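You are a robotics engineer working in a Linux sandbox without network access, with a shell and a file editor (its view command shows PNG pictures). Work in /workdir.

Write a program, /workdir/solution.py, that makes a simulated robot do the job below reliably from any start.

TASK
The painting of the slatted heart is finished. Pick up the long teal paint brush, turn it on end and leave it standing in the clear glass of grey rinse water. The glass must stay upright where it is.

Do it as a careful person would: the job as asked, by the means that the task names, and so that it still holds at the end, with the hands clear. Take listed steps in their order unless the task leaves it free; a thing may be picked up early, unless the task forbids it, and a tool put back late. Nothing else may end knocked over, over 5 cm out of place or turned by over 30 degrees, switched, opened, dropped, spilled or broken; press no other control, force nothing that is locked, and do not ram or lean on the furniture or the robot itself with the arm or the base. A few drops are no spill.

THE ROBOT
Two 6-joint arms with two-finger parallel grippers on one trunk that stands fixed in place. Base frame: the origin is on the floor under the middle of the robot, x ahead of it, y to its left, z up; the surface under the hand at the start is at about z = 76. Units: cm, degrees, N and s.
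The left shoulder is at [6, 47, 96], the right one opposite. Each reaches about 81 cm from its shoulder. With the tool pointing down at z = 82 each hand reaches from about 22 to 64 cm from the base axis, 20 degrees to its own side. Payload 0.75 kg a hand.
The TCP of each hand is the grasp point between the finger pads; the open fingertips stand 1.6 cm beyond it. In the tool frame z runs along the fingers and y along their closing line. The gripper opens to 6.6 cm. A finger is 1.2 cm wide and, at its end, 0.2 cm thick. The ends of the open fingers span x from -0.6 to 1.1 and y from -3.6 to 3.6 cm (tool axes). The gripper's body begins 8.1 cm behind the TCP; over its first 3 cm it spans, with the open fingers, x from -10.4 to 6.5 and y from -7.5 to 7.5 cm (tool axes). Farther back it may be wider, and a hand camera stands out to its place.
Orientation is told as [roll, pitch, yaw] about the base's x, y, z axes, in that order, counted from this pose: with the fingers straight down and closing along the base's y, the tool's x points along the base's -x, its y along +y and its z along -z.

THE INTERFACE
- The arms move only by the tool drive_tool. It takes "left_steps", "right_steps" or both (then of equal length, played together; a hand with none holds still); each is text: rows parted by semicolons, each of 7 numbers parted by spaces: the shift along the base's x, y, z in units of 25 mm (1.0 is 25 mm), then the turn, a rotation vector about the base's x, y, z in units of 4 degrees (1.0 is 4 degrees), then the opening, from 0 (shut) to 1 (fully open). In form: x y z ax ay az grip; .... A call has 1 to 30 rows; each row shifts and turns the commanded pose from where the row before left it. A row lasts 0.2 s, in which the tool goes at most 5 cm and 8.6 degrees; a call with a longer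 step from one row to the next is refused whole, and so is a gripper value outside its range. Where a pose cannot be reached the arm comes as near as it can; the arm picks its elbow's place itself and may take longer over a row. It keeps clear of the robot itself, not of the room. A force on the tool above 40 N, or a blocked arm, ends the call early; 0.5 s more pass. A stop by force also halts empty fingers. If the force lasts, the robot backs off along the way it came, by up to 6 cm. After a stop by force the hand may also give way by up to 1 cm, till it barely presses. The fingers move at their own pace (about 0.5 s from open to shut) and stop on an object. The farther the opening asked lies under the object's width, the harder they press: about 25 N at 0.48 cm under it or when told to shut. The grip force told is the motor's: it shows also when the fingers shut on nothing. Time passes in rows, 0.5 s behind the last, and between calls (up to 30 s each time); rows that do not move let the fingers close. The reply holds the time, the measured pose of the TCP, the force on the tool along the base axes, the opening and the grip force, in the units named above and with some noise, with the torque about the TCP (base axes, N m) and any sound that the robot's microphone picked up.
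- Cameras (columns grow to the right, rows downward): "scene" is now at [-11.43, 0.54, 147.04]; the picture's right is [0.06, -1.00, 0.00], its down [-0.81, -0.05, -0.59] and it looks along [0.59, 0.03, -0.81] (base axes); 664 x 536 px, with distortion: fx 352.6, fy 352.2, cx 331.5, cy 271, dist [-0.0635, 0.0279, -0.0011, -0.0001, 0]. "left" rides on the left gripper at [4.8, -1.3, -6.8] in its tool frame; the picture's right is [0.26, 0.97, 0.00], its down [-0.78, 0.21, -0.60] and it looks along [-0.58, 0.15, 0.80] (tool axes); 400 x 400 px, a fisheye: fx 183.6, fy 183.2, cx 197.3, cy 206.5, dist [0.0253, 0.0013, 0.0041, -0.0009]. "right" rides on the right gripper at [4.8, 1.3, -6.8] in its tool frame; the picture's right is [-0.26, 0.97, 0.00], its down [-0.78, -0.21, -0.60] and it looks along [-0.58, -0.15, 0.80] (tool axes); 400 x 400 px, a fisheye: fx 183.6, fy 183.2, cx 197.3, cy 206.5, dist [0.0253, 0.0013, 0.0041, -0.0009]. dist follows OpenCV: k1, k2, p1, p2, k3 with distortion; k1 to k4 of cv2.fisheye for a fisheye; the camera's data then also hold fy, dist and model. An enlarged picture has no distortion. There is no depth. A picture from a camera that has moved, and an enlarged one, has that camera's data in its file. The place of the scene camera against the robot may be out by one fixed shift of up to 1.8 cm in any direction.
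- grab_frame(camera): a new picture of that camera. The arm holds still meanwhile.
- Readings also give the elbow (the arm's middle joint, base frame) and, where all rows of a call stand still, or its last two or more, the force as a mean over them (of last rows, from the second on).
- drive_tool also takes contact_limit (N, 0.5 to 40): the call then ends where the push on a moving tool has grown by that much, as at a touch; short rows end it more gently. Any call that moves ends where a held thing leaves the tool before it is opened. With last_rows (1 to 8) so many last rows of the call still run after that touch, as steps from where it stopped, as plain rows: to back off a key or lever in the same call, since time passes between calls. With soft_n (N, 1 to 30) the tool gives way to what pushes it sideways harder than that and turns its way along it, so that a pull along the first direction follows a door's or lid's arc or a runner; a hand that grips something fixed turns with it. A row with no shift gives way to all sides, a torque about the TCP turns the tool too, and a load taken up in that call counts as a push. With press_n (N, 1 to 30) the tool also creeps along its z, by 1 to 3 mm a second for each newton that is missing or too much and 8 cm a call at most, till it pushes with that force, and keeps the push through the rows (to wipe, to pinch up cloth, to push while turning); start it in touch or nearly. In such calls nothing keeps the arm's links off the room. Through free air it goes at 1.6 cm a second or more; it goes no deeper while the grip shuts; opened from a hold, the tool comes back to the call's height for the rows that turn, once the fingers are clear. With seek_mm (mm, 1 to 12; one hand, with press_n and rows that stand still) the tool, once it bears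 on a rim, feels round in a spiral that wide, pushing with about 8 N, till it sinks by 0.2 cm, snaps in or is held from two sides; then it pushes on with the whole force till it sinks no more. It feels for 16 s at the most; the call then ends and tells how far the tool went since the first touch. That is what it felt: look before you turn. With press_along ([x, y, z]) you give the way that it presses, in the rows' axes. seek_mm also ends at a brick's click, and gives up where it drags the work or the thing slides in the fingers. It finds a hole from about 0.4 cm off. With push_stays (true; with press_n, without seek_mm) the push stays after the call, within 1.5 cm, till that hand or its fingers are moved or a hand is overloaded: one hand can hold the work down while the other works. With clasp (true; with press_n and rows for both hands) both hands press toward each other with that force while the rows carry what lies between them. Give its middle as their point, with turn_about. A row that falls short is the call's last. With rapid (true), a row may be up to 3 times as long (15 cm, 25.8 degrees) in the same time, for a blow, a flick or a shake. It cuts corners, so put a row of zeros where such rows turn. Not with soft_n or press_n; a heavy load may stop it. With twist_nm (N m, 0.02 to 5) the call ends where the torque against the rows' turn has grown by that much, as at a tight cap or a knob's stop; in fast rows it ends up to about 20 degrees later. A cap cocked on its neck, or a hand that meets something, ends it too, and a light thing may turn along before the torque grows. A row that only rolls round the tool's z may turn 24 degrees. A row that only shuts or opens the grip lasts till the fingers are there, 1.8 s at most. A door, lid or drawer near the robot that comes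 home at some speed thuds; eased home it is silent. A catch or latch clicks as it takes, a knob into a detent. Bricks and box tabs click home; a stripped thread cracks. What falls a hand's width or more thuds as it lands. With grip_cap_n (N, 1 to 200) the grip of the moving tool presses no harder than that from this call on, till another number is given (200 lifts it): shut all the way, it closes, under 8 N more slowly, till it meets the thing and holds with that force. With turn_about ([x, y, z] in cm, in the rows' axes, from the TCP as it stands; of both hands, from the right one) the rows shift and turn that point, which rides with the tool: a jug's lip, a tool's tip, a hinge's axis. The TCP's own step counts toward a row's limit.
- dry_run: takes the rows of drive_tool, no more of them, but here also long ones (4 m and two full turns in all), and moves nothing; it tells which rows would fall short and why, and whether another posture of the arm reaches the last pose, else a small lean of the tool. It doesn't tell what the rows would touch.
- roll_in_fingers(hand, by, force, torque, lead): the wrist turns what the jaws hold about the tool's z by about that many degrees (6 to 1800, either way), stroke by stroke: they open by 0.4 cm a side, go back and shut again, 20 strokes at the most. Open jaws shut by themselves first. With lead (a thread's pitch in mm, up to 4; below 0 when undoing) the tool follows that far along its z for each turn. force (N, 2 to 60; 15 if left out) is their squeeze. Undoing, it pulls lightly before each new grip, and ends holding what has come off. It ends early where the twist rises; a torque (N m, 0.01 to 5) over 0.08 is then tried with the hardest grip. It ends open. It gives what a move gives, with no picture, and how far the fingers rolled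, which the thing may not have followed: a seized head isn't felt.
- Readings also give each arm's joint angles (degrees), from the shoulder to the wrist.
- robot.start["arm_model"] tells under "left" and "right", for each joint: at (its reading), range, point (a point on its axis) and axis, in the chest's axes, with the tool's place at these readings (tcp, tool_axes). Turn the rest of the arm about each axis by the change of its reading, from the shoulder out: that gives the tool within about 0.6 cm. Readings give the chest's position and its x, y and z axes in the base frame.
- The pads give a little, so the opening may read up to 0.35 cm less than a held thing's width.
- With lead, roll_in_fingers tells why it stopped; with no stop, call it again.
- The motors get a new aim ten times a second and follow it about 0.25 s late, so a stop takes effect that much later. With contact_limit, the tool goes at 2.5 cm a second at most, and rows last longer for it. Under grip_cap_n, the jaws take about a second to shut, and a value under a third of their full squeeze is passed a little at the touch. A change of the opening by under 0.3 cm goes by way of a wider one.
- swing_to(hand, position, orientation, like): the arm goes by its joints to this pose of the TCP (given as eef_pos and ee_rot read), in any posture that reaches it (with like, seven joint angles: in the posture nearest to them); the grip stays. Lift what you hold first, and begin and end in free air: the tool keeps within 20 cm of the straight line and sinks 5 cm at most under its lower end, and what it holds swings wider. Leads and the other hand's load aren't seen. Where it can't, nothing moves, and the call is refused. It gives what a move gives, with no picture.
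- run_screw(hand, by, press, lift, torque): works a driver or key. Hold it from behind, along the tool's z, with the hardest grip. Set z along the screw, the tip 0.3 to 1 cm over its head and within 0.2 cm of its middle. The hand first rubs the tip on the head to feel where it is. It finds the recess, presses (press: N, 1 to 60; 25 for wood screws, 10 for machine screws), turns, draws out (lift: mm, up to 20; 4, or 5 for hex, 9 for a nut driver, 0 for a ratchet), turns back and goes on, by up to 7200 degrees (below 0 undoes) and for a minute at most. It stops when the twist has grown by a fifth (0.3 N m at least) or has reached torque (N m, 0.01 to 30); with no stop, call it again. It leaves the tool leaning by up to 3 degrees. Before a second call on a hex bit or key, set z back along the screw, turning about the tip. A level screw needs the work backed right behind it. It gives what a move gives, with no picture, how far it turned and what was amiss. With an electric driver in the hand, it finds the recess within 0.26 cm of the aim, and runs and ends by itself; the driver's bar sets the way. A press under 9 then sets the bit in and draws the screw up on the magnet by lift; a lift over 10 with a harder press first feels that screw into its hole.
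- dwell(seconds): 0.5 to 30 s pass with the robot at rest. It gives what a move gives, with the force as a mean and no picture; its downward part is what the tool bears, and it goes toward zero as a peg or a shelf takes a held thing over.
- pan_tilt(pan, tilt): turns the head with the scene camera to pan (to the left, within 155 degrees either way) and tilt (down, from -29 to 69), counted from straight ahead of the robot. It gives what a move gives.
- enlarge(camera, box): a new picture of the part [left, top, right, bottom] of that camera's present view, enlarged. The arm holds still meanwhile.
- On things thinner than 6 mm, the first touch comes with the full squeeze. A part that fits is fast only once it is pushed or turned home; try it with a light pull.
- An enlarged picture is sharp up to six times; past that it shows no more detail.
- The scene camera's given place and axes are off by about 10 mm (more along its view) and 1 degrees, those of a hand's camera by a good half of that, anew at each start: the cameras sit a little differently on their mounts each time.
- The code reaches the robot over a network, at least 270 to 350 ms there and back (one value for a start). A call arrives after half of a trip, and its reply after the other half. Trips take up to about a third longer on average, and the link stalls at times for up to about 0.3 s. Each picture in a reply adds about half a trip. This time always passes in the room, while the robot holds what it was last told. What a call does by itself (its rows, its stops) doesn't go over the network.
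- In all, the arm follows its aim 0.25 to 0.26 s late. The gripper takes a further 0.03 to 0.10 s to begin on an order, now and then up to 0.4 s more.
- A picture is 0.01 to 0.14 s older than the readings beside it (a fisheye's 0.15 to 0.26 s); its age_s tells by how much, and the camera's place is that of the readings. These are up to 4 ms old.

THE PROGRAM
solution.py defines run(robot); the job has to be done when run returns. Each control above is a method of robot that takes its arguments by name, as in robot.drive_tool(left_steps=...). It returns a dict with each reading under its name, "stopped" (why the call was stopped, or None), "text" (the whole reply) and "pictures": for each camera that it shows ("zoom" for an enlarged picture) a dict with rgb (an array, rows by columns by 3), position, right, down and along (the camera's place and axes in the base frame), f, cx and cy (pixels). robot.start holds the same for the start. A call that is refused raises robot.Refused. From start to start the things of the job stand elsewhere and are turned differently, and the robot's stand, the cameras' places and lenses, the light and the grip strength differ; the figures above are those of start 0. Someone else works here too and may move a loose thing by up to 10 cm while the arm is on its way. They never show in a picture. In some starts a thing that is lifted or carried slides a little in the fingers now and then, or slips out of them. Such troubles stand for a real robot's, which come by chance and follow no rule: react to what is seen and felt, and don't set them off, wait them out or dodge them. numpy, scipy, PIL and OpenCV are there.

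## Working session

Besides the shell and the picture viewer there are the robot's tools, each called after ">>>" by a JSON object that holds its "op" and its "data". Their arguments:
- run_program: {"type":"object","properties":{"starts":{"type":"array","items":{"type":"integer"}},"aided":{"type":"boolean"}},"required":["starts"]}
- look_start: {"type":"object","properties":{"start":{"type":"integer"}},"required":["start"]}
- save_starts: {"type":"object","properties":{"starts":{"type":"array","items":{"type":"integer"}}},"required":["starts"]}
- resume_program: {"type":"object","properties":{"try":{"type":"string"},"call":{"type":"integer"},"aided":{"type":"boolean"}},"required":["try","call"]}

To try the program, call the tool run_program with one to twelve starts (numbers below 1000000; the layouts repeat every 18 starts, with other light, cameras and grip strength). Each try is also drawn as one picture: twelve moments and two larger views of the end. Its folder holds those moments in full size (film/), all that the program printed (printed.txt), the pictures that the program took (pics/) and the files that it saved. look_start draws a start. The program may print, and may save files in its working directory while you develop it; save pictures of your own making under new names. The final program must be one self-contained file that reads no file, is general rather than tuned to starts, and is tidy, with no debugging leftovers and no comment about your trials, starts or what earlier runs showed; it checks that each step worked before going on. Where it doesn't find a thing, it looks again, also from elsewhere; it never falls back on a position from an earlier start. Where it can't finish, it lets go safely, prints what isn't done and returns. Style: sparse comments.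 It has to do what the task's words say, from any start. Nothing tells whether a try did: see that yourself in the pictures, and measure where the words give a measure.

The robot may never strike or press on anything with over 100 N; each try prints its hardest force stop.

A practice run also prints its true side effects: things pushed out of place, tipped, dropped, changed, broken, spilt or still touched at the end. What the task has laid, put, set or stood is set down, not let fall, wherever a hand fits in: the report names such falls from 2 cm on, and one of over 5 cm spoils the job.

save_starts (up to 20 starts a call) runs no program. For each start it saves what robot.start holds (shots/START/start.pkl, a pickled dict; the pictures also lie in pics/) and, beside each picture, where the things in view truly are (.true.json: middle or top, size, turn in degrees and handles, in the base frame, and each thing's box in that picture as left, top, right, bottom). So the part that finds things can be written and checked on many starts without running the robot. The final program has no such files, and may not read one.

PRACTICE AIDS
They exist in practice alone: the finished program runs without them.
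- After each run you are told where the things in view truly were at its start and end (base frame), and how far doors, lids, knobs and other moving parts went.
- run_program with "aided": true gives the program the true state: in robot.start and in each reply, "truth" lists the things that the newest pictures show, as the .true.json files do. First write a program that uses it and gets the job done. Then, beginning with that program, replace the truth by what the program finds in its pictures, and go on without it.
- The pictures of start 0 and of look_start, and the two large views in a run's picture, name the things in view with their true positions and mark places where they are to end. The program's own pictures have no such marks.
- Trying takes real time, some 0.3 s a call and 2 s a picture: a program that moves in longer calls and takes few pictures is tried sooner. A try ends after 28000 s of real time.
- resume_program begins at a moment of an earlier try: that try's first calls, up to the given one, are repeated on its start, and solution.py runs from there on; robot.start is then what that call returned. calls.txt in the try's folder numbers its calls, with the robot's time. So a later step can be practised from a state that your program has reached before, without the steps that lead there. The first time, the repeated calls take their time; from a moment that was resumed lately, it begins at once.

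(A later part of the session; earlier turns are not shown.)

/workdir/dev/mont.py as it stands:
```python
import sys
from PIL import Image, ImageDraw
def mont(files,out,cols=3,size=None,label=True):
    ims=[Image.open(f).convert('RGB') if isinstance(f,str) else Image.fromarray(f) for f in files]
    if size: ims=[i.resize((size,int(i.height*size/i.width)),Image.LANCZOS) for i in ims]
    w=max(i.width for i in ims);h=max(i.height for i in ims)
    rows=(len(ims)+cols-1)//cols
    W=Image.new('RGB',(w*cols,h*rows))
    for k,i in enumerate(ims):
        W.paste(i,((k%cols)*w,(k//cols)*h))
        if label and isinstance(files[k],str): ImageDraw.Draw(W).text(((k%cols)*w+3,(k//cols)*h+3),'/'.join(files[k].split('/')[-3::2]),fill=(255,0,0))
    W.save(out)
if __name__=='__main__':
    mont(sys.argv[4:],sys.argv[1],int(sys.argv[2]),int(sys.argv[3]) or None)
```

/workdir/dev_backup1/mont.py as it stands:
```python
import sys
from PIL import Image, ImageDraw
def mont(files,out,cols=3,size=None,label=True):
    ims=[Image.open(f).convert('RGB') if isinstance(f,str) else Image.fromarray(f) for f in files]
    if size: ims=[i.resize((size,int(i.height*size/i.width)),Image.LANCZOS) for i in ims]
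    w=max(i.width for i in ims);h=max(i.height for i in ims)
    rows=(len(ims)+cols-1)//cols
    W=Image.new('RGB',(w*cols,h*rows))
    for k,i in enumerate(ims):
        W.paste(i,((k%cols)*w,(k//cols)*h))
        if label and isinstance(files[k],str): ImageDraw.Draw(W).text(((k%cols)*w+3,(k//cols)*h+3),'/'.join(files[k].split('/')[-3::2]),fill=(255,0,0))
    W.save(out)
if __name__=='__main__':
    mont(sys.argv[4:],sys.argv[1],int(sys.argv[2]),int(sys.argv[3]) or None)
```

```bash
cd /workdir && cat dev/plan.py && cat dev/arm.py
```

```text
Grip = namedtuple("Grip", "pitch roll length")
Hold = namedtuple("Hold", "axis length")
Placing = namedtuple("Placing", "cost R lean hover")
PLAIN_GRIP = Grip(0, 0, GRIP_AT)
RELAY_COST = 4.0


def tip_in_tool(hold):
    return GRIP_POINT + hold.length * hold.axis


def fresh_hold(grip):
    return Hold(turn(LEFT, -grip.pitch) @ AHEAD, grip.length)


def grasp_pose(arm, brush, grip, like=None):
    """(p, R, q) of the grip on a lying brush, a little askew if the wrist's range demands it."""
    slant = turn(AHEAD, grip.roll) @ turn(LEFT, grip.pitch)
    for skew in (0, 4, -4, 8, -8, 12, -12):
        R = frame(turn(UP, skew) @ brush.axis, -UP) @ slant
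        p = brush.collar - (grip.length - COLLAR) * brush.axis - R @ GRIP_POINT
        q = arm.chain.solve(p, R)
        if q is not None and arm.chain.margin(q) > (7 if like is None else 3):
            if like is None or np.abs(q - like).max() < 70:
                return p, R, q
    return None, None, None


def laying_arc(p, R, spot, grip):
    """Poses down to just above (p, R), slanted so that a dangling brush meets the table flat."""
    slant, poses = min(55, 60 - grip.pitch), []
    for angle in np.radians(np.linspace(85, 0, 12)):
        up, forward = (grip.length + 1) * np.array([np.sin(angle), 1 - np.cos(angle)])
        poses.append((p + (3 + up) * UP + forward * spot.axis, R @ turn(LEFT, slant * min(up / 7, 1))))
    return poses


def awkwardness(grip):
    return (0.06 * abs(grip.pitch) + 0.1 * abs(grip.roll) + 0.3 * excess(abs(grip.roll) - 13)
            + 0.4 * abs(grip.length - GRIP_AT))


def plain_placing_costs(arms, glass, scene_eye):
    return [plan_placing(arm, fresh_hold(PLAIN_GRIP), glass, scene_eye, arm.joints()).cost for arm in arms]


def plan_grip(arms, brush, glass, scene_eye, failed):
    """The best (arm, grip) for the lying brush, and whether it can go straight on to the glass."""
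    grips = [Grip(*values) for values in product(
        (0, 12, -12, 24, -24, 36, -36), (0, 7, -7, 13, -13, 20, -20, 27, -27), (GRIP_AT, 18, 20, 13, 10.5))]
    relay = RELAY_COST + min(plain_placing_costs(arms, glass, scene_eye))
    berth = min(2.0 + 0.5 * len(failed), 4.0)
    best, least, onward = None, np.inf, {}
    for grip, arm in product(sorted(grips, key=awkwardness), arms):
        if awkwardness(grip) >= least:
            break
        q = grasp_pose(arm, brush, grip)[2]
        cost = awkwardness(grip) + arm.strain(q, glass) + 1.5 * failed.count((arm, grip))
        if cost < least:
            cost += 4 * excess(berth - gap_to_glass(arm.balls(q), glass))
        if cost < least:
            key = arm, grip.pitch, grip.length
            if key not in onward:
                onward[key] = plan_placing(arm, fresh_hold(grip), glass, scene_eye, q).cost
            cost += min(onward[key], relay)
            if cost < least:
                best, least = (arm, grip, onward[key] <= relay), cost
    dbg('plan', best and (best[0].name, *best[1:]), round(least, 1))  # dbg
    return best


def leaning(lean, degrees=LEAN):
    """The way the bristles point when the handle leans towards `lean`."""
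    return turn(np.cross(UP, lean), degrees) @ -UP


def tip_goal(glass, lean, height):
    return glass - TIP_OFFSET * lean + height * UP


def landmarks(glass, lean):
    """What a camera has to see: the rim, and the brush where it passes the rim."""
    ring = [glass + RIM_RADIUS * heading(a) for a in range(0, 360, 45)]
    return np.array(ring + [glass + 2 * lean + h * (UP + 0.35 * lean) for h in range(-2, 3)])


def plan_placing(arm, hold, glass, scene_eye, like):
    """The best way for the hand to lean the brush in the glass; its cost is infinite if none."""
    outward = angle_about(UP, AHEAD, glass - arm.chain.shoulder)
    in_hand = frame(hold.axis, np.cross(hold.axis, LEFT))
    best = Placing(np.inf, None, None, None)
    for swing, side in product((0, 15, -15, 30, -30, 45, -45), (-90, 90, -115, 115, -145, 145, 180, -60, 60)):
        lean = heading(outward + swing + side)
        axis = leaning(lean)
        R = frame(axis, heading(outward + swing)) @ in_hand.T
        cost = (0.005 * abs(swing) + abs(np.cos(np.radians(side)))
                + 0.1 * excess(35 - degrees_between(axis, glass - scene_eye)))
        if cost >= best.cost:
            continue
        low, hover = (arm.chain.solve(tip_goal(glass, lean, height) - R @ tip_in_tool(hold), R)
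                      for height in (-GLASS_DEPTH, HOVER))
        cost += arm.strain(low, glass) + 0.5 * arm.strain(hover, glass)
        if cost < best.cost and np.abs(hover - low).max() < 70:
            cost += 5 * hidden_share(arm.balls(low), scene_eye, landmarks(glass, lean))
            cost += 0.003 * np.abs(hover - like).sum()
            if cost < best.cost:
                best = Placing(cost, R, lean, hover)
    return best


def plan_watching(arm, holder, placing, glass, scene_eye, avoid=()):
    """A posture from which the free hand's camera sees the glass across the scene camera's view."""
    high = holder.balls(placing.hover)
    held = np.vstack([high, high - [0, 0, HOVER + GLASS_DEPTH, 0]])
    swept = np.vstack([held, [*holder.chain.forward(placing.hover)[0], 16]])
    marks = landmarks(glass, placing.lean)
    best, least = None, np.inf
    for bearing, distance in product(range(0, 360, 15), (28, 34, 42)):
        eye = glass + distance * heading(bearing) + (6 + 0.4 * distance) * UP
        R = frame(glass + 15 * UP - eye, UP) @ frame(arm.gaze, np.cross(arm.gaze, LEFT)).T
        along = unit((glass - scene_eye) * [1, 1, 0]) @ heading(bearing)
        cost = 4 * along ** 2 + 0.08 * distance + 5 * hidden_share(held, eye, marks)
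        q = arm.chain.solve(eye - R @ arm.eye, R)
        cost += arm.strain(q, glass)
        if cost < least:
            balls = arm.balls(q)
            room = gap_between(balls, swept)
            cost += 0.5 * excess(7 - room) + 0.01 * abs(q[3]) + 5 * hidden_share(balls, scene_eye, marks)
            cost += sum(3 * excess(1 - np.abs(q - tried).max() / 30) for tried in avoid)
            if room > 2 and cost < least:
                best, least = q, cost
    return best


class Setback(Exception):
    """A step did not work out; the job starts over from a safe state."""


class FalseAlarm(Setback):
    """A stop by force in free air, where the joints' friction is all that an outstretched arm feels."""


def gap_to_glass(balls, glass):
    if glass is None:
        return np.inf
    x, y, z, r = balls.T
    return (np.hypot(excess(np.hypot(x - glass[0], y - glass[1]) - 4), excess(z - RIM)) - r).min()


def clearance(balls, glass):
    """The least gap between spheres and the table, the robot's plate or the glass."""
    x, _, z, r = balls.T
    to_plate = np.hypot(excess(x - PLATE_EDGE), excess(z - PLATE_TOP))
    to_table = np.where(r > 2, z - TABLE, np.inf)
    return min((np.minimum(to_plate, to_table) - r).min(), gap_to_glass(balls, glass))


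def gap_between(balls, others):
    distance = np.linalg.norm(balls[:, None, :3] - others[:, :3], axis=-1)
    return (distance - balls[:, 3:] - others[:, 3]).min()


def hidden_share(balls, eye, points):
    """The share of the points that the spheres hide from the eye."""
    rays, to_ball = unit(points - eye), balls[:, :3] - eye
    along = np.clip(rays @ to_ball.T, 0, np.linalg.norm(points - eye, axis=1)[:, None])
    miss = np.linalg.norm(along[..., None] * rays[:, None] - to_ball, axis=-1)
    return (miss < balls[:, 3] + 1).any(1).mean()


def in_steps(start, poses, speed):
    """Poses along straight lines through `poses`, about `speed` cm apart."""
    steps = []
    for (p0, R0), (p, R) in zip([start] + poses, poses):
        spin = rotvec(R @ R0.T)
        angle = np.linalg.norm(spin)
        count = max(1, round(max(np.linalg.norm(p - p0) / speed, angle / 5.5)))
        steps += [(p0 + t * (p - p0), turn(spin, t * angle) @ R0) for t in np.arange(1, count + 1) / count]
    return steps


class Arm:
    def __init__(self, robot, readings, name):
        self.robot, self.readings, self.name = robot, readings, name
        self.chain = Chain(readings["arm_model"][name], np.array(readings["chest position"]),
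                           readings["chest axes"])
        self.aim = self.pose()
        self.opening = 1.0
        self.hold = None
        camera = View(readings["pictures"][name])
        self.eye = self.aim[1].T @ (camera.eye - self.aim[0])
        self.gaze = self.aim[1].T @ camera.axes[2]

    def read(self, key):
        return self.readings[f"{self.name}_{key}"]

    def pose(self):
        turned = Rotation.from_euler("xyz", self.read("ee_rot"), degrees=True)
        return np.array(self.read("eef_pos"), float), turned.as_matrix() @ TOOL_DOWN

    def joints(self):
        return np.array(self.read("joint angles"), float)[Chain.MOVING]

    def balls(self, q):
        p, R, points, _ = self.chain.forward(q)
        hand = np.vstack([FINGERS, PALM])
        forearm = np.linspace(points[2], points[4], 6)[:-1]
        return np.c_[np.vstack([p + hand[:, :3] @ R.T, forearm]), np.r_[hand[:, 3], [3.5] * 5]]

    def bulk(self, q):
        """The arm's spheres, and one for a held brush, which may turn any way in the fingers."""
        if not self.hold:
            return self.balls(q)
        return np.vstack([self.balls(q), [*self.chain.forward(q)[0], self.hold.length - 1]])

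    def passing_gap(self, goal, obstacles):
        return min(gap_between(self.bulk(q), obstacles) for q in np.linspace(self.joints(), goal, 8))

    def strain(self, q, glass):
        """How ill a posture suits: little room, a stretched arm, a straight wrist, a joint's end."""
        if q is None or q[2] < 28 or q[4] < 15 or self.chain.margin(q) < 7:
            return np.inf
        room = clearance(self.balls(q), glass)
        if room < 0.8:
            return np.inf
        return (excess(2.8 - room) + 0.1 * excess(50 - q[2]) + 0.08 * excess(30 - q[4])
                + 0.1 * excess(15 - self.chain.margin(q)))

    def send(self, steps):
        for first in range(0, len(steps), 30):
            poses = [self.aim] + steps[first:first + 30]
            rows = [[*(p - p0) / 2.5, *rotvec(R @ R0.T) / 4, self.opening]
                    for (p0, R0), (p, R) in zip(poses, poses[1:])]
            text = "; ".join(" ".join(f"{value:.4f}" for value in row) for row in rows)
            reply = self.robot.drive_tool(**{f"{self.name}_steps": text})
            self.readings.update(reply)
            self.aim = poses[-1]
            dbg_move(self)  # dbg
            p, R = self.pose()
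            astray = np.linalg.norm(p - self.aim[0]) > 6 or np.linalg.norm(rotvec(R @ self.aim[1].T)) > 10
            if reply["stopped"] or astray or "out of reach" in reply["text"]:
                self.aim = p, R
                if "force" in str(reply["stopped"]) and self.joints()[2] < 55 and self.height_over_table() > 3:
                    raise FalseAlarm(f"{self.name} arm: {reply['stopped']}")
                raise Setback(f"{self.name} arm: {reply['stopped'] or 'it fell short'}")
            if self.hold and not self.grips_something():
                raise Setback("the brush slipped out of the fingers")

    def drive(self, poses, speed=2.0, bend=0):
        """Lead the commanded pose through `poses`, giving way where a joint would reach its end."""
        q, steps = self.joints(), []
        for pose in in_steps(self.aim, poses, speed):
            p, R, q = self.chain.nearest(*pose, q, bend)
            steps.append((p, R))
        for _ in range(4):
            try:
                return self.send(in_steps(self.aim, steps, 3.0))
            except FalseAlarm:
                passed = np.argmin([len(in_steps(self.aim, [pose], 1.0)) for pose in steps])
                steps = in_steps(self.aim, steps[min(passed + 1, len(steps) - 1):], 1.0)
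        raise Setback(f"{self.name} arm: it is stopped again and again")

    def grips_something(self):
        return self.read("grip_width") > 0.22

    def height_over_table(self):
        """How far the lowest corner of the fingertips stands above the table."""
        p, R = self.pose()
        return p[2] + 1.6 * R[2, 2] - np.abs(R[2, :2]) @ [0.6, self.read("grip_width") / 2 + 0.2] - TABLE

    def move(self, p, R=None, speed=2.0, tries=1, tolerance=0.25):
        """Bring the measured pose to (p, R), making up for the lag of the soft joints."""
        for _ in range(tries):
            at, turned = self.pose()
            lead = self.aim[1] if R is None else R @ turned.T @ self.aim[1]
            self.drive([(self.aim[0] + p - at, lead)], speed)
            if np.linalg.norm(self.pose()[0] - p) < tolerance:
                return

    def shift(self, by, speed=2.0, rest=0):
        self.drive([(self.aim[0] + by, self.aim[1])] * (1 + rest), speed)

    def rise(self, height):
        p, R = self.aim
        if self.pose()[0][2] < height - 3:
            self.drive([(p + UP * (height + 2 - p[2]), R)], bend=self.joints()[2] - 10)

    def fingers(self, opening, rest=1):
        self.opening = opening
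        self.send([self.aim] * rest)

    def travel(self, goal, glass, obstacles):
        """Go to a posture: the wrist by its joints, the tool on a line that bows up if it needs room."""
        first, _, start = self.chain.nearest(*self.aim, self.joints())
        last = self.chain.forward(goal)[0]
        # A load is carried over the table, well in from its edge.
        inward = np.clip(MID_TABLE - (first[0] + last[0]) / 2, 0, 8) if self.hold else 0

        def room(q):
            balls = self.bulk(q)
            return min(clearance(balls, glass), gap_between(balls, obstacles) + 2, 5.0)

        best, most = None, -np.inf
        for rise in (0, 5, 10, 16, 24):
            if most < 5 - 0.02 * rise:
                bow = rise * UP + inward * AHEAD
                route = [self.chain.nearest(first + t * (last - first) + np.sin(np.pi * t) * bow,
                                            None, start + t * (goal - start), min(start[2], goal[2]))
                         for t in np.linspace(0.1, 1, 10)]
                merit = np.mean([room(q) for _, _, q in route]) - 0.02 * rise
                if merit > most:
                    best, most = route, merit
                    chosen = rise  # dbg
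        dbg('travel', self.name, 'rise', chosen, 'room', [round(float(room(q)), 1) for p, _, q in best[1::2]], [p.round().astype(int).tolist() for p, _, q in best[1::2]], goal)  # dbg
        self.drive([pose[:2] for pose in best], speed=2.5)
```

```bash
cd /workdir && cat dev/view.py && cat dev/see.py && cat dev/dbg.py && cat dev/build.py
```

```text
TEAL, GOLD, SHADE, TINT, SHOWN = range(5)


def colour_maps(rgb):
    """Tealness, goldness, brightness and saturation, with the room's white as the unit."""
    rgb = np.asarray(rgb, np.float32)
    pixels = rgb[::3, ::3].reshape(-1, 3) + 1
    top = pixels.max(1)
    level = np.percentile(top, 90)
    pale = pixels[(top < 250) & (top > 0.5 * level) & (pixels.min(1) > 0.75 * top)]
    cast = np.median(pale / pale.max(1, keepdims=True), 0) if len(pale) > 50 else np.ones(3)
    r, g, b = np.moveaxis(rgb / (cast * max(level, 100)), -1, 0)
    shade = np.maximum(np.maximum(r, g), b)
    teal = np.minimum(g, b) - r - 0.5 * np.abs(g - b)
    gold = np.minimum(r - b, 2 * (g - b)) / (r + 0.1)
    tint = shade - np.minimum(np.minimum(r, g), b)
    return np.dstack([np.maximum(teal, 0), np.maximum(gold, 0), shade, tint]).astype(np.float32)


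class View:
    """A picture with its camera model."""

    def __init__(self, picture):
        self.maps = colour_maps(picture["rgb"])
        self.eye = np.array(picture["position"], float)
        self.axes = np.array([picture["right"], picture["down"], picture["along"]], float)
        self.focal = np.array([picture["f"], picture.get("fy", picture["f"])], float)
        self.middle = np.array([picture["cx"], picture["cy"]], float)
        self.fisheye = picture.get("model") == "fisheye"
        self.dist = np.array(picture.get("dist", np.zeros(5)), float)
        self.size = np.array(self.maps.shape[1::-1])

    def project(self, points):
        """Pixels of base-frame points, and whether each lies in the picture."""
        x, y, z = np.moveaxis((np.asarray(points, float) - self.eye) @ self.axes.T, -1, 0)
        k = self.dist
        if self.fisheye:
            r = np.maximum(np.hypot(x, y), 1e-9)
            t = np.arctan2(r, z)
            scale = t * np.polyval([*k[3::-1], 1], t * t) / r
            u, v, valid = x * scale, y * scale, t * self.focal[0] < 0.49 * self.size[0]
        else:
            x, y = x / np.maximum(z, 1e-3), y / np.maximum(z, 1e-3)
            r2 = x * x + y * y
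            scale = np.polyval([k[4], k[1], k[0], 1], r2)
            u = x * scale + 2 * k[2] * x * y + k[3] * (r2 + 2 * x * x)
            v = y * scale + 2 * k[3] * x * y + k[2] * (r2 + 2 * y * y)
            valid = (z > 0) & (r2 < 6)
        uv = np.stack([u, v], -1) * self.focal + self.middle
        return uv, valid & ((uv >= 1) & (uv <= self.size - 2)).all(-1)

    def sample(self, points):
        """The colour maps at a two-dimensional array of points; zero outside the picture."""
        uv, valid = self.project(points)
        uv = np.where(valid[..., None], uv, -9).astype(np.float32)
        return [*np.moveaxis(cv2.remap(self.maps, uv, None, cv2.INTER_LINEAR), -1, 0), valid]

    def pixel_size(self, point):
        return np.linalg.norm(point - self.eye) / self.focal[0]

    def onto_plane(self, points, origin, normal):
        rays = points - self.eye
        return self.eye + rays * ((origin - self.eye) @ normal / (rays @ normal))[..., None]

    def with_glass_dark(self, glass):
        """This view with the glass as dark as a gripper, since both may hide a part of the brush."""
        uv, valid = self.project([glass + RIM_RADIUS * heading(angle) - depth * UP
                                  for angle in range(0, 360, 30) for depth in (0, GLASS_DEPTH)])
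        view = copy(self)
        view.maps = self.maps.copy()
        if valid.any():
            outline = cv2.convexHull(uv[valid].round().astype(np.int32))
            view.maps[cv2.fillConvexPoly(np.zeros(self.size[::-1]), outline, 1) > 0, SHADE] = 0
        return view

    def anchored(self, centre, normal, at):
        """This view, moved so that a ring that it shows lies level with its centre at `at`."""
        R = cv2.Rodrigues(np.cross(normal, UP))[0]
        view = copy(self)
        view.eye, view.axes = at + R @ (self.eye - centre), self.axes @ R.T
        return view


def grid(origin, first, second, along_first, along_second):
    return origin + along_first[:, None, None] * first + along_second[None, :, None] * second


Brush = namedtuple("Brush", "collar axis score collar_seen")


def brush_line(brush):
    return brush.collar - np.linspace(-COLLAR, BRUSH_LENGTH - COLLAR, 24)[:, None] * brush.axis


def read_line(view, point, axis, side, span):
    """Along a line: how much it looks like handle and ferrule, and the handle's offset from it."""
    across = np.arange(-18, 19) * 0.1
    maps = view.sample(grid(point, axis, side, span, across))
    core = np.abs(across) < 0.45
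    teal, gold = (
        m[:, core].max(1) - np.maximum(m[:, :3].mean(1), m[:, -3:].mean(1)) for m in maps[:2])
    teal, gold = np.clip((teal - 0.03) / 0.05, 0, 1), np.clip((gold - 0.08) / 0.12, 0, 1)
    clear = maps[SHOWN][:, core].all(1) & (maps[SHADE][:, core].max(1) > 0.33)
    weight = np.clip(maps[TEAL] - 0.5 * maps[TEAL].max(1, keepdims=True), 0, 0.06)
    weight = weight * (np.abs(across) < 1.1) + 1e-9
    return teal, gold, clear | (teal > 0.5), weight @ across / weight.sum(1)


def match_brush(view, point, axis, normal, reach, expected):
    """Slide the brush's colour pattern along a line and fit the line to the handle."""
    step = 0.1
    s = np.arange(-270, 271) * step + COLLAR
    handle = (s > COLLAR + 1.4) & (s < BRUSH_LENGTH)
    ferrule = (s > 1.1) & (s < COLLAR - 0.3)
    beyond = ((s > -3) & (s < COLLAR)) | ((s > BRUSH_LENGTH + 0.3) & (s < BRUSH_LENGTH + 8))
    span = np.arange(-reach - 28, reach + 28, step)
    for _ in range(3):
        side = np.cross(normal, axis)
        teal, gold, clear, offset = read_line(view, point, -axis, side, span)
        score = step * (np.correlate((2 * teal - 1) * clear, handle, "same")
                        + np.correlate((2 * gold - 1) * clear, ferrule, "same")
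                        - np.correlate(teal, beyond, "same"))
        bias = 0.03 * np.abs(span - (point - expected) @ axis)
        best = np.argmax(score - bias)
        at = span[best]
        use = (teal > 0.5) & (span > at) & (span < at + BRUSH_LENGTH - COLLAR)
        if use.sum() < 25:
            return Brush(point, axis, 0.0, False)
        weight = np.ones(use.sum())
        for _ in range(4):
            slope, shift = np.polyfit(span[use] - at, offset[use], 1, w=weight)
            weight = 1 / np.hypot(1, (offset[use] - shift - slope * (span[use] - at)) / 0.05)
        point, axis = point - at * axis + shift * side, unit(axis - slope * side)
    near = np.flatnonzero(np.abs(span - at) < 2.5)
    change = np.cumsum((gold - teal)[near]) * step
    seen = change.max() > 0.6 and change.max() - change[-1] > 0.5
    if seen:
        gap = span[near][change > change.max() - 0.06]
        point = point - ((gap[0] + gap[-1]) / 2 - at) * axis
    return Brush(point, axis, score[best], seen)


def find_brush(view, origin, normal, reach, like=None, least=9.0):
    """The brush in a plane, within `reach` of `origin`; `like` settles what the picture can't."""
    first = unit(np.cross(normal, np.eye(3)[np.argmin(np.abs(normal))]))
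    second = np.cross(normal, first)
    step = 0.2
    span = np.arange(-reach, reach, step)
    teal = view.sample(grid(origin, first, second, span, span))[TEAL]
    mask = (cv2.morphologyEx(teal, cv2.MORPH_TOPHAT, np.ones((11, 11))) > 0.06).astype(np.uint8)
    rows, columns = np.indices(mask.shape)
    found = []
    for _ in range(4):
        lines = cv2.HoughLines(mask, 2, np.pi / 180, 25)
        if lines is None:
            break
        rho, theta = lines[0, 0].astype(float)
        on_line = np.abs(columns * np.cos(theta) + rows * np.sin(theta) - rho) < 5
        cells = np.argwhere(on_line & (mask > 0)) * step - reach
        mask[on_line] = 0
        point = origin + np.median(cells, 0) @ [first, second]
        axis = np.cos(theta) * first - np.sin(theta) * second
        across = np.cross(normal, axis)
        point += across * np.median((origin + cells @ [first, second] - point) @ across)
        for way in (axis, -axis):
            found.append(match_brush(view, point, way, normal, 12, like.collar if like else point))
    found = [b for b in found if b.score >= least]
    return max(found, key=lambda b: b.score + (2 * b.axis @ like.axis if like else 0), default=None)


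def shifted(image, rows, columns):
    move = np.float32([[1, 0, columns], [0, 1, rows]])
    return cv2.warpAffine(image, move, image.shape[::-1], flags=cv2.WARP_INVERSE_MAP | cv2.INTER_LINEAR)


def ring_candidates(view, origin, reach, stretches):
    """Places in the rim's plane where a thin dark ring of the rim's size shows."""
    step = 0.2 if reach > 20 else 0.125
    away = unit((origin - view.eye) * [1, 1, 0])
    side = np.cross(UP, away)
    span = np.arange(-reach - 5, reach + 5, step)
    shade = view.sample(grid(origin, away, side, span, span))[SHADE]
    shade = np.log(cv2.GaussianBlur(shade, (0, 0), 0.6) + 0.05)
    ways = np.array([heading(a)[:2] for a in np.arange(0, 180, 10)]) / step
    ridges = []
    for way in ways:
        depth = np.minimum(shifted(shade, *0.45 * way), shifted(shade, *-0.45 * way)) - shade
        ridge = cv2.dilate(np.clip(depth / 0.08, 0, 1), np.ones((3, 3)))
        ridges.append(ridge - cv2.blur(ridge, (int(2.5 / step),) * 2))
    found = []
    for stretch in stretches:
        score = sum(shifted(ridge, *sign * RIM_RADIUS * way * stretch)
                    for ridge, way in zip(ridges, ways) for sign in (1, -1)) / (2 * len(ways))
        peaks = (score == cv2.dilate(score, np.ones((15, 15)))) & (score > 0.15)
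        for i, j in np.argwhere(peaks):
            found.append((score[i, j], origin + span[i] * away + span[j] * side, stretch))
    return found


def fit_rim(view, centre, stretch, tilt_doubt):
    """Centre and normal of the rim as this camera sees it, and the share of it that shows."""
    away = unit((centre - view.eye) * [1, 1, 0])
    side = np.cross(UP, away)
    angles = np.linspace(0, 2 * np.pi, 90, endpoint=False)[:, None]
    spokes = np.cos(angles) * stretch[0] * away + np.sin(angles) * stretch[1] * side
    start, normal = centre, UP
    half = int(np.clip(2 * view.pixel_size(centre), 0.25, 0.5) / 0.025)
    x = np.zeros(5)

    def pose(x):
        return start + x[:3], unit([x[3], x[4], 1])

    def misses(x, points):
        centre, normal = pose(x)
        return np.linalg.norm(view.onto_plane(points, centre, normal) - centre, axis=1) - RIM_RADIUS

    for window in (20, 12, 8):
        radii = RIM_RADIUS + 0.025 * np.arange(-window - half, window + half + 1)
        points = centre + spokes[:, None] * radii[:, None]
        shade = np.log(cv2.GaussianBlur(view.sample(points)[SHADE], (9, 1), 1.5) + 0.05)
        depth = np.minimum(shade[:, :-2 * half], shade[:, 2 * half:]) - shade[:, half:-half]
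        dark = points[np.arange(len(points)), depth.argmax(1) + half][depth.max(1) > 0.04]
        if len(dark) < 20:
            return centre, normal, 0.0
        x = least_squares(
            lambda x: np.r_[softened(misses(x, dark) / 0.06), x[2] / 3, x[3:] / tilt_doubt], x).x
        centre, normal = pose(x)
        first = unit(np.cross(side, normal))
        spokes = np.cos(angles) * first + np.sin(angles) * np.cross(normal, first)
    return centre, normal, (np.abs(misses(x, dark)) < 0.04 + 0.008 * half).sum() / len(spokes)


def holds_grey_water(view, centre, normal):
    side = unit(np.cross(normal, centre - view.eye))
    maps = view.sample(grid(centre, -normal, side, np.linspace(3.5, 7, 8), np.linspace(-2.4, 2.4, 9)))
    grey = (maps[SHADE] > 0.25) & (maps[SHADE] < 0.8) & (maps[TINT] < 0.16) & (maps[GOLD] < 0.1)
    return grey.mean() > 0.4


def find_rim(view, origin, reach, loose=False):
    """The glass's rim near `origin`, as (centre, normal); `loose` allows for a hand camera's errors."""
    def misfit(centre, scale=1.0):
        """How ill a ring's distance and height suit; the water's edge passes for a farther, lower rim."""
        ray = (centre - view.eye) / scale
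        farther = np.linalg.norm(ray) - np.linalg.norm(origin - view.eye)
        return (farther / reach) ** 2 + ((view.eye[2] + ray[2] - RIM) / 7) ** 2

    stretches = [(1.0, 1.0)]
    if loose:
        stretches = [(a * b, a) for a in 1.075 ** np.arange(-3, 5) for b in 1.075 ** np.arange(-2, 3)]
    candidates = ring_candidates(view, origin, reach + 3 * loose, stretches)
    best, found, tried = 0.4, None, []
    for _, centre, stretch in sorted(candidates, key=lambda c: 0.07 * misfit(c[1], c[2][1]) - c[0]):
        is_new = all(np.linalg.norm(centre - other) > 0.6 for other in tried)
        if is_new and holds_grey_water(view, centre, UP):
            tried.append(centre)
            centre, normal, share = fit_rim(view, centre, stretch, 0.06 if loose else 0.002)
            merit = share - 0.15 * misfit(centre)
            if share > 0.5 and merit > best and abs(centre[2] - RIM) < 8 and normal[2] > 0.97:
                best, found = merit, (centre, normal)
            if best > 0.72 or len(tried) >= 5:
                break
    return found


def sight_planes(view, brush):
    """Normals of the plane through the eye and the brush, and of the one across its collar."""
    ray = unit(brush.collar - view.eye)
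    normal = unit(np.cross(ray, brush.axis))
    return normal, np.cross(normal, ray)


def find_raised_brush(view, like, plane=None):
    """The brush in the air near `like`, or anywhere in the plane with the normal `plane`."""
    middle = like.collar - 6 * like.axis
    ray = unit(middle - view.eye)
    normals = [unit(ray - like.axis * (ray @ like.axis))]
    if plane is not None and abs(plane @ ray) > 0.25:
        normals.append(plane)
    found = [find_brush(view, middle, normal, 17, like, least=6.0) for normal in normals]
    return max(filter(None, found), key=lambda b: b.score, default=None)


def crosses_rim(view, brush, glass):
    """Whether a brush that seems to lie on the table might be standing in the glass instead."""
    points = view.onto_plane(brush_line(brush), glass, UP)
    return np.linalg.norm(points - glass, axis=1).min() < RIM_RADIUS + 2


def is_bare_table(view, spot, removed):
    """Whether the view shows white table all round a spot, but for a brush since removed."""
    side = np.cross(UP, spot.axis)
    points = grid(spot.collar, spot.axis, side, np.arange(-21, 10, 0.5), np.arange(-5, 5, 0.5))
    maps = view.sample(points)
    bare = (maps[SHADE] > max(0.75 * np.percentile(maps[SHADE], 80), 0.55)) & (maps[TINT] < 0.1)
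    offset = points - removed.collar
    covered = (np.abs(offset @ np.cross(UP, removed.axis)) < 3) & (np.abs(offset @ removed.axis + 6) < 14)
    return (bare | covered & (maps[SHADE] > 0.3)).mean() > 0.98


import pickle
np.set_printoptions(precision=2, suppress=True, linewidth=200)
DBG = {'truth': {}, 'time': 0.0, 'calls': 0, 'pics': 0}
class _Wrap:
    def __init__(s, robot): s._r = robot; s.start = robot.start; s.Refused = robot.Refused; s._note(robot.start)
    def _note(s, r):
        for t in r.get('truth', []) or []: DBG['truth'][t['name']] = t
        DBG['time'] = r.get('time', DBG['time'])
    def __getattr__(s, name):
        def call(**kw):
            r = getattr(s._r, name)(**kw); DBG['calls'] += 1; s._note(r); return r
        return call
def dbg_wrap(robot):
    w = _Wrap(robot)
    pics = dict(w.start.get('pictures') or {})
    for c in ('scene', 'left', 'right'):
        if c not in pics: pics[c] = w.grab_frame(camera=c)['pictures'][c]
    w.start = dict(w.start, pictures=pics)
    return w
def dbg(*a):
    with open('log.txt', 'a') as f: print(f"[{DBG['calls']} {DBG['time']:.0f}s]", *a, file=f)
    if a and (a[0] in ('forced',) or a[0] == 'plan' and a[2] > 2.5): print(f"[{DBG['calls']} {DBG['time']:.0f}s]", *a)
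def dbg_move(arm):
    p, R = arm.pose()
    dbg('   mv', arm.name, p, 'lag', p - arm.aim[0], rotvec(R @ arm.aim[1].T).round(0), 'F', arm.read('ft_force'), 'w', arm.read('grip_width'), arm.read('grip_force'), arm.joints().round().astype(int).tolist(), arm.readings['stopped'] or '')
def _true():
    T = DBG['truth']
    return T.get('teal flat brush'), T.get('rinse glass')
def dbg_survey(job, b):
    B, G = _true(); dbg('survey brush', b.collar - 6.25 * b.axis, round(angle_about(UP, AHEAD, b.axis)), round(float(b.score), 1), 'glass', job.glass, B and (B['centre'], B['yaw']), G and G['centre'])
def dbg_brush(job, old, b):
    B, G = _true(); p, R = job.arm.pose()
    if not b: return dbg('hand look: none', B and (B['centre'], B['yaw']))
    dbg('hand look', b.collar - 6.25 * b.axis, round(angle_about(UP, AHEAD, b.axis), 1), 'score', round(float(b.score), 1), b.collar_seen, 'lateral', round((p + R @ GRIP_POINT - b.collar) @ np.cross(UP, b.axis), 2), B and (B['centre'], B['yaw']))
def dbg_sight(job, cam, view, rim, b):
    dbg('  sight', cam, 'f', round(view.focal[0]), 'rim', rim[0] - job.glass, rim[1][:2], b and (round(float(b.score), 1), bool(b.collar_seen)))
def dbg_measure(job, shift):
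    B, G = _true(); b = job.held_brush(); g = job.glass + shift
    o = ''
    if B and G:
        o = f"centre err {(b.collar - 6.25 * b.axis - g) - (np.array(B['centre']) - [*G['centre'][:2], RIM])} foot {B['foot_top_z']} glass {G['centre']} {G['tilt']}"
    dbg('measure tip', b.collar + COLLAR * b.axis - g, 'axis', b.axis, 'hold', job.arm.hold.axis, round(job.arm.hold.length, 2), 'G', g, o)
def dbg_state(job, tag):
    job.robot.grab_frame(camera='scene'); B, G = _true()
    if B and G:
        c = np.array(B['centre']) - G['centre']; h = B['foot_top_z'][1] - B['foot_top_z'][0]
        th = np.arccos(min(1, (h - 0.25) / 23.9))
        dbg('TRUE', tag, 'centre', c[:2], 'lean', round(np.degrees(th), 1), 'tip at', round(np.hypot(*c[:2]) - 11.95 * np.sin(th), 1), B['foot_top_z'], 'tilt', B['tilt'], 'yaw', B['yaw'], G['centre'], G['tilt'])
FORCE = {}
def _forced(job):
    B, G = _true()
    if G:
        for k, v in FORCE.items():
            if np.hypot(*(np.array(k) - G['centre'][:2])) < 0.3: return v
    return {}
def dbg_plan(job, plan):
    f = _forced(job)
    if 'grip' in f and not DBG.get('picked'):
        plan = (job.arms[f.get('arm', 1)], Grip(*f['grip']), f.get('direct', True)); dbg('forced', plan[1:])
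    return plan
def dbg_picked(job):
    f = _forced(job)
    if 'glass' in f and not DBG.get('picked'):
        job.glass = job.glass + f['glass']; job.scene_error = job.scene_error; dbg('forced', 'glass', f['glass'])
    DBG['picked'] = True
    if 'pivot' in f and not DBG.get('pivoted'):
        DBG['pivoted'] = True; arm = job.arm; job.lift_clear(); row = "0 0 0 0 0 0 0"; shake = '0 0 1 0 0 0 0;0 0 -1 0 0 0 0;' + row
        for cap in f['pivot']:
            r = job.robot.drive_tool(**{arm.name + '_steps': shake}, grip_cap_n=cap)
        r = job.robot.drive_tool(**{arm.name + '_steps': ';'.join([row] * 3)}, grip_cap_n=200); job.readings.update(r)
        job.robot.grab_frame(camera='scene'); dbg('forced', 'pivot', _true()[0]['foot_top_z'], arm.read('grip_width'))
def dbg_hover(job, height=None):
    f = _forced(job); arm = job.arm
    if 'drop' in f and not DBG.get('dropped') and f['drop'][0] == height:
        DBG['dropped'] = True; arm.shift(np.array(f['drop'][1], float))
        job.robot.drive_tool(**{arm.name + '_steps': "0 0 0 0 0 0 0.3;0 0 0 0 0 0 0.3"}); dbg('forced', 'drop')
        arm.send([arm.aim] * 3)
def dbg_blind(job, view, brush):
    f = _forced(job); DBG['views'] = DBG.get('views', 0) + 1
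    dbg('  table view', DBG['views'], brush and (brush.collar - 6.25 * brush.axis, round(angle_about(UP, AHEAD, brush.axis)), round(float(brush.score), 1)), brush and job.placing and crosses_rim(view, brush, job.glass))
    return None if DBG['views'] <= f.get('blind', 0) else brush
def dbg_deny(job):
    DBG['denied'] = DBG.get('denied', 0) + 1
    return DBG['denied'] <= _forced(job).get('deny', 0)
import sys
final='final' in sys.argv
parts=['kin','const','view','see','arm','plan','job']+([] if final else ['dbg'])
s=''.join(open(f'/workdir/dev/{p}.py').read() for p in parts)
if final: s=''.join(l for l in s.splitlines(True) if not l.rstrip().endswith('# dbg'))
compile(s,'solution.py','exec')
open('/workdir/solution.py','w').write(s); print(len(s.splitlines()),'lines')
```

```bash
cd /workdir && cat dev/kin.py && ls runs/045_start720027 runs/045_start720027/film && cat runs/045_start720027/printed.txt && cut -c1-220 runs/045_start720027/calls.txt | sed -n 1,110p; ls runs/045_start720027/pics | grep png | head -60
```

```text
"""Stand the long teal brush, bristles down, in the glass of rinse water.

One hand takes the brush from the table, turns it on end and lowers it into the glass. The scene
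camera and the free hand's camera measure it against the rim on the way, and check the result.
"""
from collections import namedtuple
from copy import copy
from itertools import product

import cv2
import numpy as np
from scipy.optimize import least_squares
from scipy.spatial.transform import Rotation

UP = np.array([0.0, 0.0, 1.0])
TOOL_DOWN = np.diag([-1.0, 1.0, -1.0])


def unit(v):
    v = np.asarray(v, float)
    return v / np.maximum(np.linalg.norm(v, axis=-1, keepdims=True), 1e-9)


def turn(axis, degrees):
    return cv2.Rodrigues(unit(axis) * np.radians(degrees))[0]


def rotvec(R):
    return Rotation.from_matrix(R).as_rotvec(degrees=True)


def angle_about(axis, a, b):
    a, b = a - axis * (a @ axis), b - axis * (b @ axis)
    return np.degrees(np.arctan2(np.cross(a, b) @ axis, a @ b))


def heading(degrees):
    return np.array([np.cos(np.radians(degrees)), np.sin(np.radians(degrees)), 0.0])


def degrees_between(a, b):
    return np.degrees(np.arccos(np.clip(unit(a) @ unit(b), -1, 1)))


def frame(x, z):
    """The rotation whose first column is along x and whose third is nearest to z."""
    x = unit(x)
    z = unit(z - x * (x @ z))
    return np.column_stack([x, np.cross(z, x), z])


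def excess(value):
    return np.maximum(value, 0.0)


def softened(residuals):
    """Residuals whose squares grow only slowly for outliers."""
    return np.sign(residuals) * np.sqrt(np.log1p(np.square(residuals)))


class Chain:
    """Kinematics of one arm: waist, shoulder, elbow and a spherical wrist."""

    MOVING = [0, 1, 3, 4, 5, 6]

    def __init__(self, model, chest_at, chest_axes):
        C = np.array(chest_axes, float).T
        self.zero = np.array(model["at"], float)[self.MOVING]
        self.limits = np.array(model["range"], float)[self.MOVING]
        self.points = np.array(model["point"], float)[self.MOVING] @ C.T + chest_at
        self.axes = unit(np.array(model["axis"], float)[self.MOVING] @ C.T)
        self.tcp = C @ np.array(model["tcp"], float) + chest_at
        self.R = Rotation.from_matrix(C @ np.array(model["tool_axes"], float).T).as_matrix()
        # Restate the model with a straight wrist, where the wrist angles are Euler angles.
        q = self.zero * [1, 1, 1, 0, 0, 0]
        self.tcp, self.R, self.points, self.axes = self.forward(q)
        self.zero = q
        self.shoulder = self.points[1]
        self.wrist_in_tool = self.R.T @ (self.points[4] - self.tcp)

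    def forward(self, q):
        R, t = np.eye(3), np.zeros(3)
        points, axes = [], []
        for point, axis, change in zip(self.points, self.axes, q - self.zero):
            points.append(R @ point + t)
            axes.append(R @ axis)
            step = turn(axis, change)
            R, t = R @ step, t + R @ (point - step @ point)
        return R @ self.tcp + t, R @ self.R, np.array(points), np.array(axes)

    def solve(self, p, R):
        """The joints that put the tool at (p, R), elbow up and wrist bent its usual way; or None."""
        S, E, W = self.points[[1, 2, 4]]
        a = self.axes
        goal = p + R @ self.wrist_in_tool - S
        upper, fore, span = np.linalg.norm([E - S, W - E, goal], axis=1)
        cosine = (upper ** 2 + fore ** 2 - span ** 2) / (2 * upper * fore)
        if abs(cosine) >= 1:
            return None
        bend = angle_about(a[2], S - E, W - E)
        d1 = angle_about(a[0], W - S, goal)
        d3 = np.sign(bend) * np.degrees(np.arccos(cosine)) - bend
        R1, R3 = turn(a[0], d1), turn(a[2], d3)
        d2 = angle_about(a[1], E - S + R3 @ (W - E), R1.T @ goal)
        rest = (R1 @ turn(a[1], d2) @ R3).T @ R @ self.R.T
        q5 = degrees_between(rest @ a[5], a[5])
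        R5 = turn(a[4], q5)
        q4 = angle_about(a[3], R5 @ a[5], rest @ a[5])
        q6 = angle_about(a[5], a[4], (turn(a[3], q4) @ R5).T @ rest @ a[4])
        q = self.zero + [d1, d2, d3, q4, q5, q6]
        return q if self.margin(q) > 0 else None

    def nearest(self, p, R, like, bend=0):
        """(p, R, q) as near to the pose as the joints allow; with no R, the wrist keeps its angles.

        The elbow stays bent by `bend`, since a stretched arm reads its own friction as a great force.
        """
        low, high = (self.limits + [5, -5]).T
        low[[2, 4]] = np.clip(bend, 25, 50), 8
        q = None if R is None else self.solve(p, R)
        if q is not None and np.abs(q - like).max() < 45 and all((low < q) & (q < high)):
            return p, R, q

        def misses(q):
            at, turned = self.forward(q)[:2]
            if R is None:
                return np.r_[at - p, (q - like) * [0.1, 0.1, 0.1, 1, 1, 1]]
            return np.r_[at - p, 0.35 * rotvec(turned @ R.T), 0.02 * (q - like)]

        q = least_squares(misses, np.clip(like, low + 0.1, high - 0.1), bounds=(low, high), ftol=1e-4).x
        return *self.forward(q)[:2], q

    def margin(self, q):
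        return min((q - self.limits[:, 0]).min(), (self.limits[:, 1] - q).min())
runs/045_start720027:
calls.txt
film
film.png
pics
printed.txt
solution.py

runs/045_start720027/film:
00_0s.png
01_36s.png
02_85s.png
03_123s.png
04_179s.png
05_225s.png
06_332s.png
07_429s.png
08_497s.png
09_578s.png
10_680s.png
11_731s.png
Setback: left arm: stopped in row 10 (left hand): the held thing left the tool; the commanded pose is now the measured one
Setback: left arm: stopped in row 11 (left hand): the held thing left the tool; the commanded pose is now the measured one
Setback: there is no room to grip the brush this way
Setback: the brush is not between the fingers
Setback: the fingers missed the brush
Setback: the fingers missed the brush
Setback: the brush is not between the fingers
Setback: the brush is not between the fingers
Setback: the fingers missed the brush
Setback: the fingers missed the brush
Setback: the fingers missed the brush
Setback: the fingers missed the brush
Setback: left arm: stopped in row 1 (left hand): the force on the tool passed its limit at 40 N (the readings are from after the stop); the commanded pose is now the measured one
Setback: the fingers missed the brush
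Setback: the fingers missed the brush
Setback: the fingers missed the brush
Not done: the brush does not stand in the glass.
1 3.0 s drive_tool
2 8.0 s drive_tool
3 9.4 s pan_tilt
4 9.8 s grab_frame
5 18.6 s drive_tool
6 21.5 s drive_tool
7 21.8 s grab_frame
8 23.7 s drive_tool
9 24.8 s drive_tool
10 25.1 s grab_frame
11 26.6 s drive_tool
12 28.2 s drive_tool
13 29.4 s drive_tool
14 30.7 s drive_tool
15 32.0 s drive_tool
16 33.2 s drive_tool
17 34.5 s drive_tool
18 34.8 s grab_frame
19 36.3 s drive_tool
20 37.5 s drive_tool
21 39.4 s drive_tool
22 42.0 s drive_tool
23 44.1 s drive_tool
24 45.8 s drive_tool
25 47.4 s drive_tool
26 54.5 s drive_tool
27 57.3 s drive_tool
28 57.6 s grab_frame
29 66.7 s drive_tool
30 69.5 s drive_tool
31 69.8 s grab_frame
32 71.7 s drive_tool
33 73.0 s drive_tool
34 73.4 s grab_frame
35 74.8 s drive_tool
36 76.5 s drive_tool
37 77.7 s drive_tool
38 79.0 s drive_tool
39 80.2 s drive_tool
40 81.5 s drive_tool
41 82.7 s drive_tool
42 83.1 s grab_frame
43 84.5 s drive_tool
44 85.8 s drive_tool
45 87.6 s drive_tool
46 90.6 s drive_tool
47 92.7 s drive_tool
48 94.1 s drive_tool
49 95.8 s drive_tool
50 102.8 s drive_tool
51 105.8 s drive_tool
52 106.1 s grab_frame
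53 116.4 s drive_tool
54 119.3 s drive_tool
55 119.6 s grab_frame
56 120.9 s drive_tool
57 123.1 s drive_tool
58 125.2 s drive_tool
59 132.3 s drive_tool
60 135.2 s drive_tool
61 135.5 s grab_frame
62 147.1 s drive_tool
63 150.0 s drive_tool
64 150.3 s grab_frame
65 152.2 s drive_tool
66 153.2 s drive_tool
67 153.6 s grab_frame
68 155.1 s drive_tool
69 156.8 s drive_tool
70 158.0 s drive_tool
71 159.2 s drive_tool
72 160.5 s drive_tool
73 161.7 s drive_tool
74 162.1 s grab_frame
75 163.4 s drive_tool
76 167.1 s drive_tool
77 168.7 s drive_tool
78 175.8 s drive_tool
79 178.7 s drive_tool
80 179.0 s grab_frame
81 190.0 s drive_tool
82 192.9 s drive_tool
83 193.2 s grab_frame
84 195.1 s drive_tool
85 196.2 s drive_tool
86 196.5 s grab_frame
87 198.1 s drive_tool
88 199.9 s drive_tool
89 201.2 s drive_tool
90 202.4 s drive_tool
91 203.6 s drive_tool
92 204.9 s drive_tool
93 205.2 s grab_frame
94 206.8 s drive_tool
95 208.0 s drive_tool
96 209.7 s drive_tool
97 213.3 s drive_tool
98 215.0 s drive_tool
99 222.0 s drive_tool
100 224.9 s drive_tool
101 225.2 s grab_frame
102 235.8 s drive_tool
103 238.7 s drive_tool
104 239.1 s grab_frame
105 241.0 s drive_tool
106 242.0 s drive_tool
107 242.3 s grab_frame
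108 243.9 s drive_tool
109 245.8 s drive_tool
110 247.0 s drive_tool
000_left.png
000_right.png
000_scene.png
005_scene.png
009_left.png
013_left.png
022_left.png
036_scene.png
040_left.png
044_left.png
053_left.png
067_scene.png
071_left.png
079_scene.png
083_left.png
086_left.png
094_left.png
102_scene.png
106_left.png
109_left.png
117_left.png
127_scene.png
131_left.png
134_left.png
141_left.png
151_scene.png
154_left.png
158_left.png
166_left.png
173_scene.png
176_left.png
180_left.png
187_left.png
194_scene.png
197_left.png
200_left.png
211_left.png
220_scene.png
223_left.png
226_left.png
234_left.png
243_scene.png
246_left.png
249_left.png
257_left.png
265_scene.png
268_left.png
271_left.png
282_left.png
291_scene.png
294_left.png
297_left.png
308_left.png
317_scene.png
320_left.png
323_left.png
332_left.png
342_scene.png
345_left.png
348_left.png
```

```bash
cd /workdir && R=runs/045_start720027/pics; python3 dev/mont.py /tmp/m1.png 3 600 $R/005_scene.png $R/036_scene.png $R/067_scene.png $R/079_scene.png $R/102_scene.png $R/127_scene.png; python3 dev/mont.py /tmp/m2.png 4 450 $R/040_left.png $R/053_left.png $R/071_left.png $R/083_left.png $R/086_left.png $R/094_left.png $R/106_left.png $R/117_left.png
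```

```text
(no output)
```

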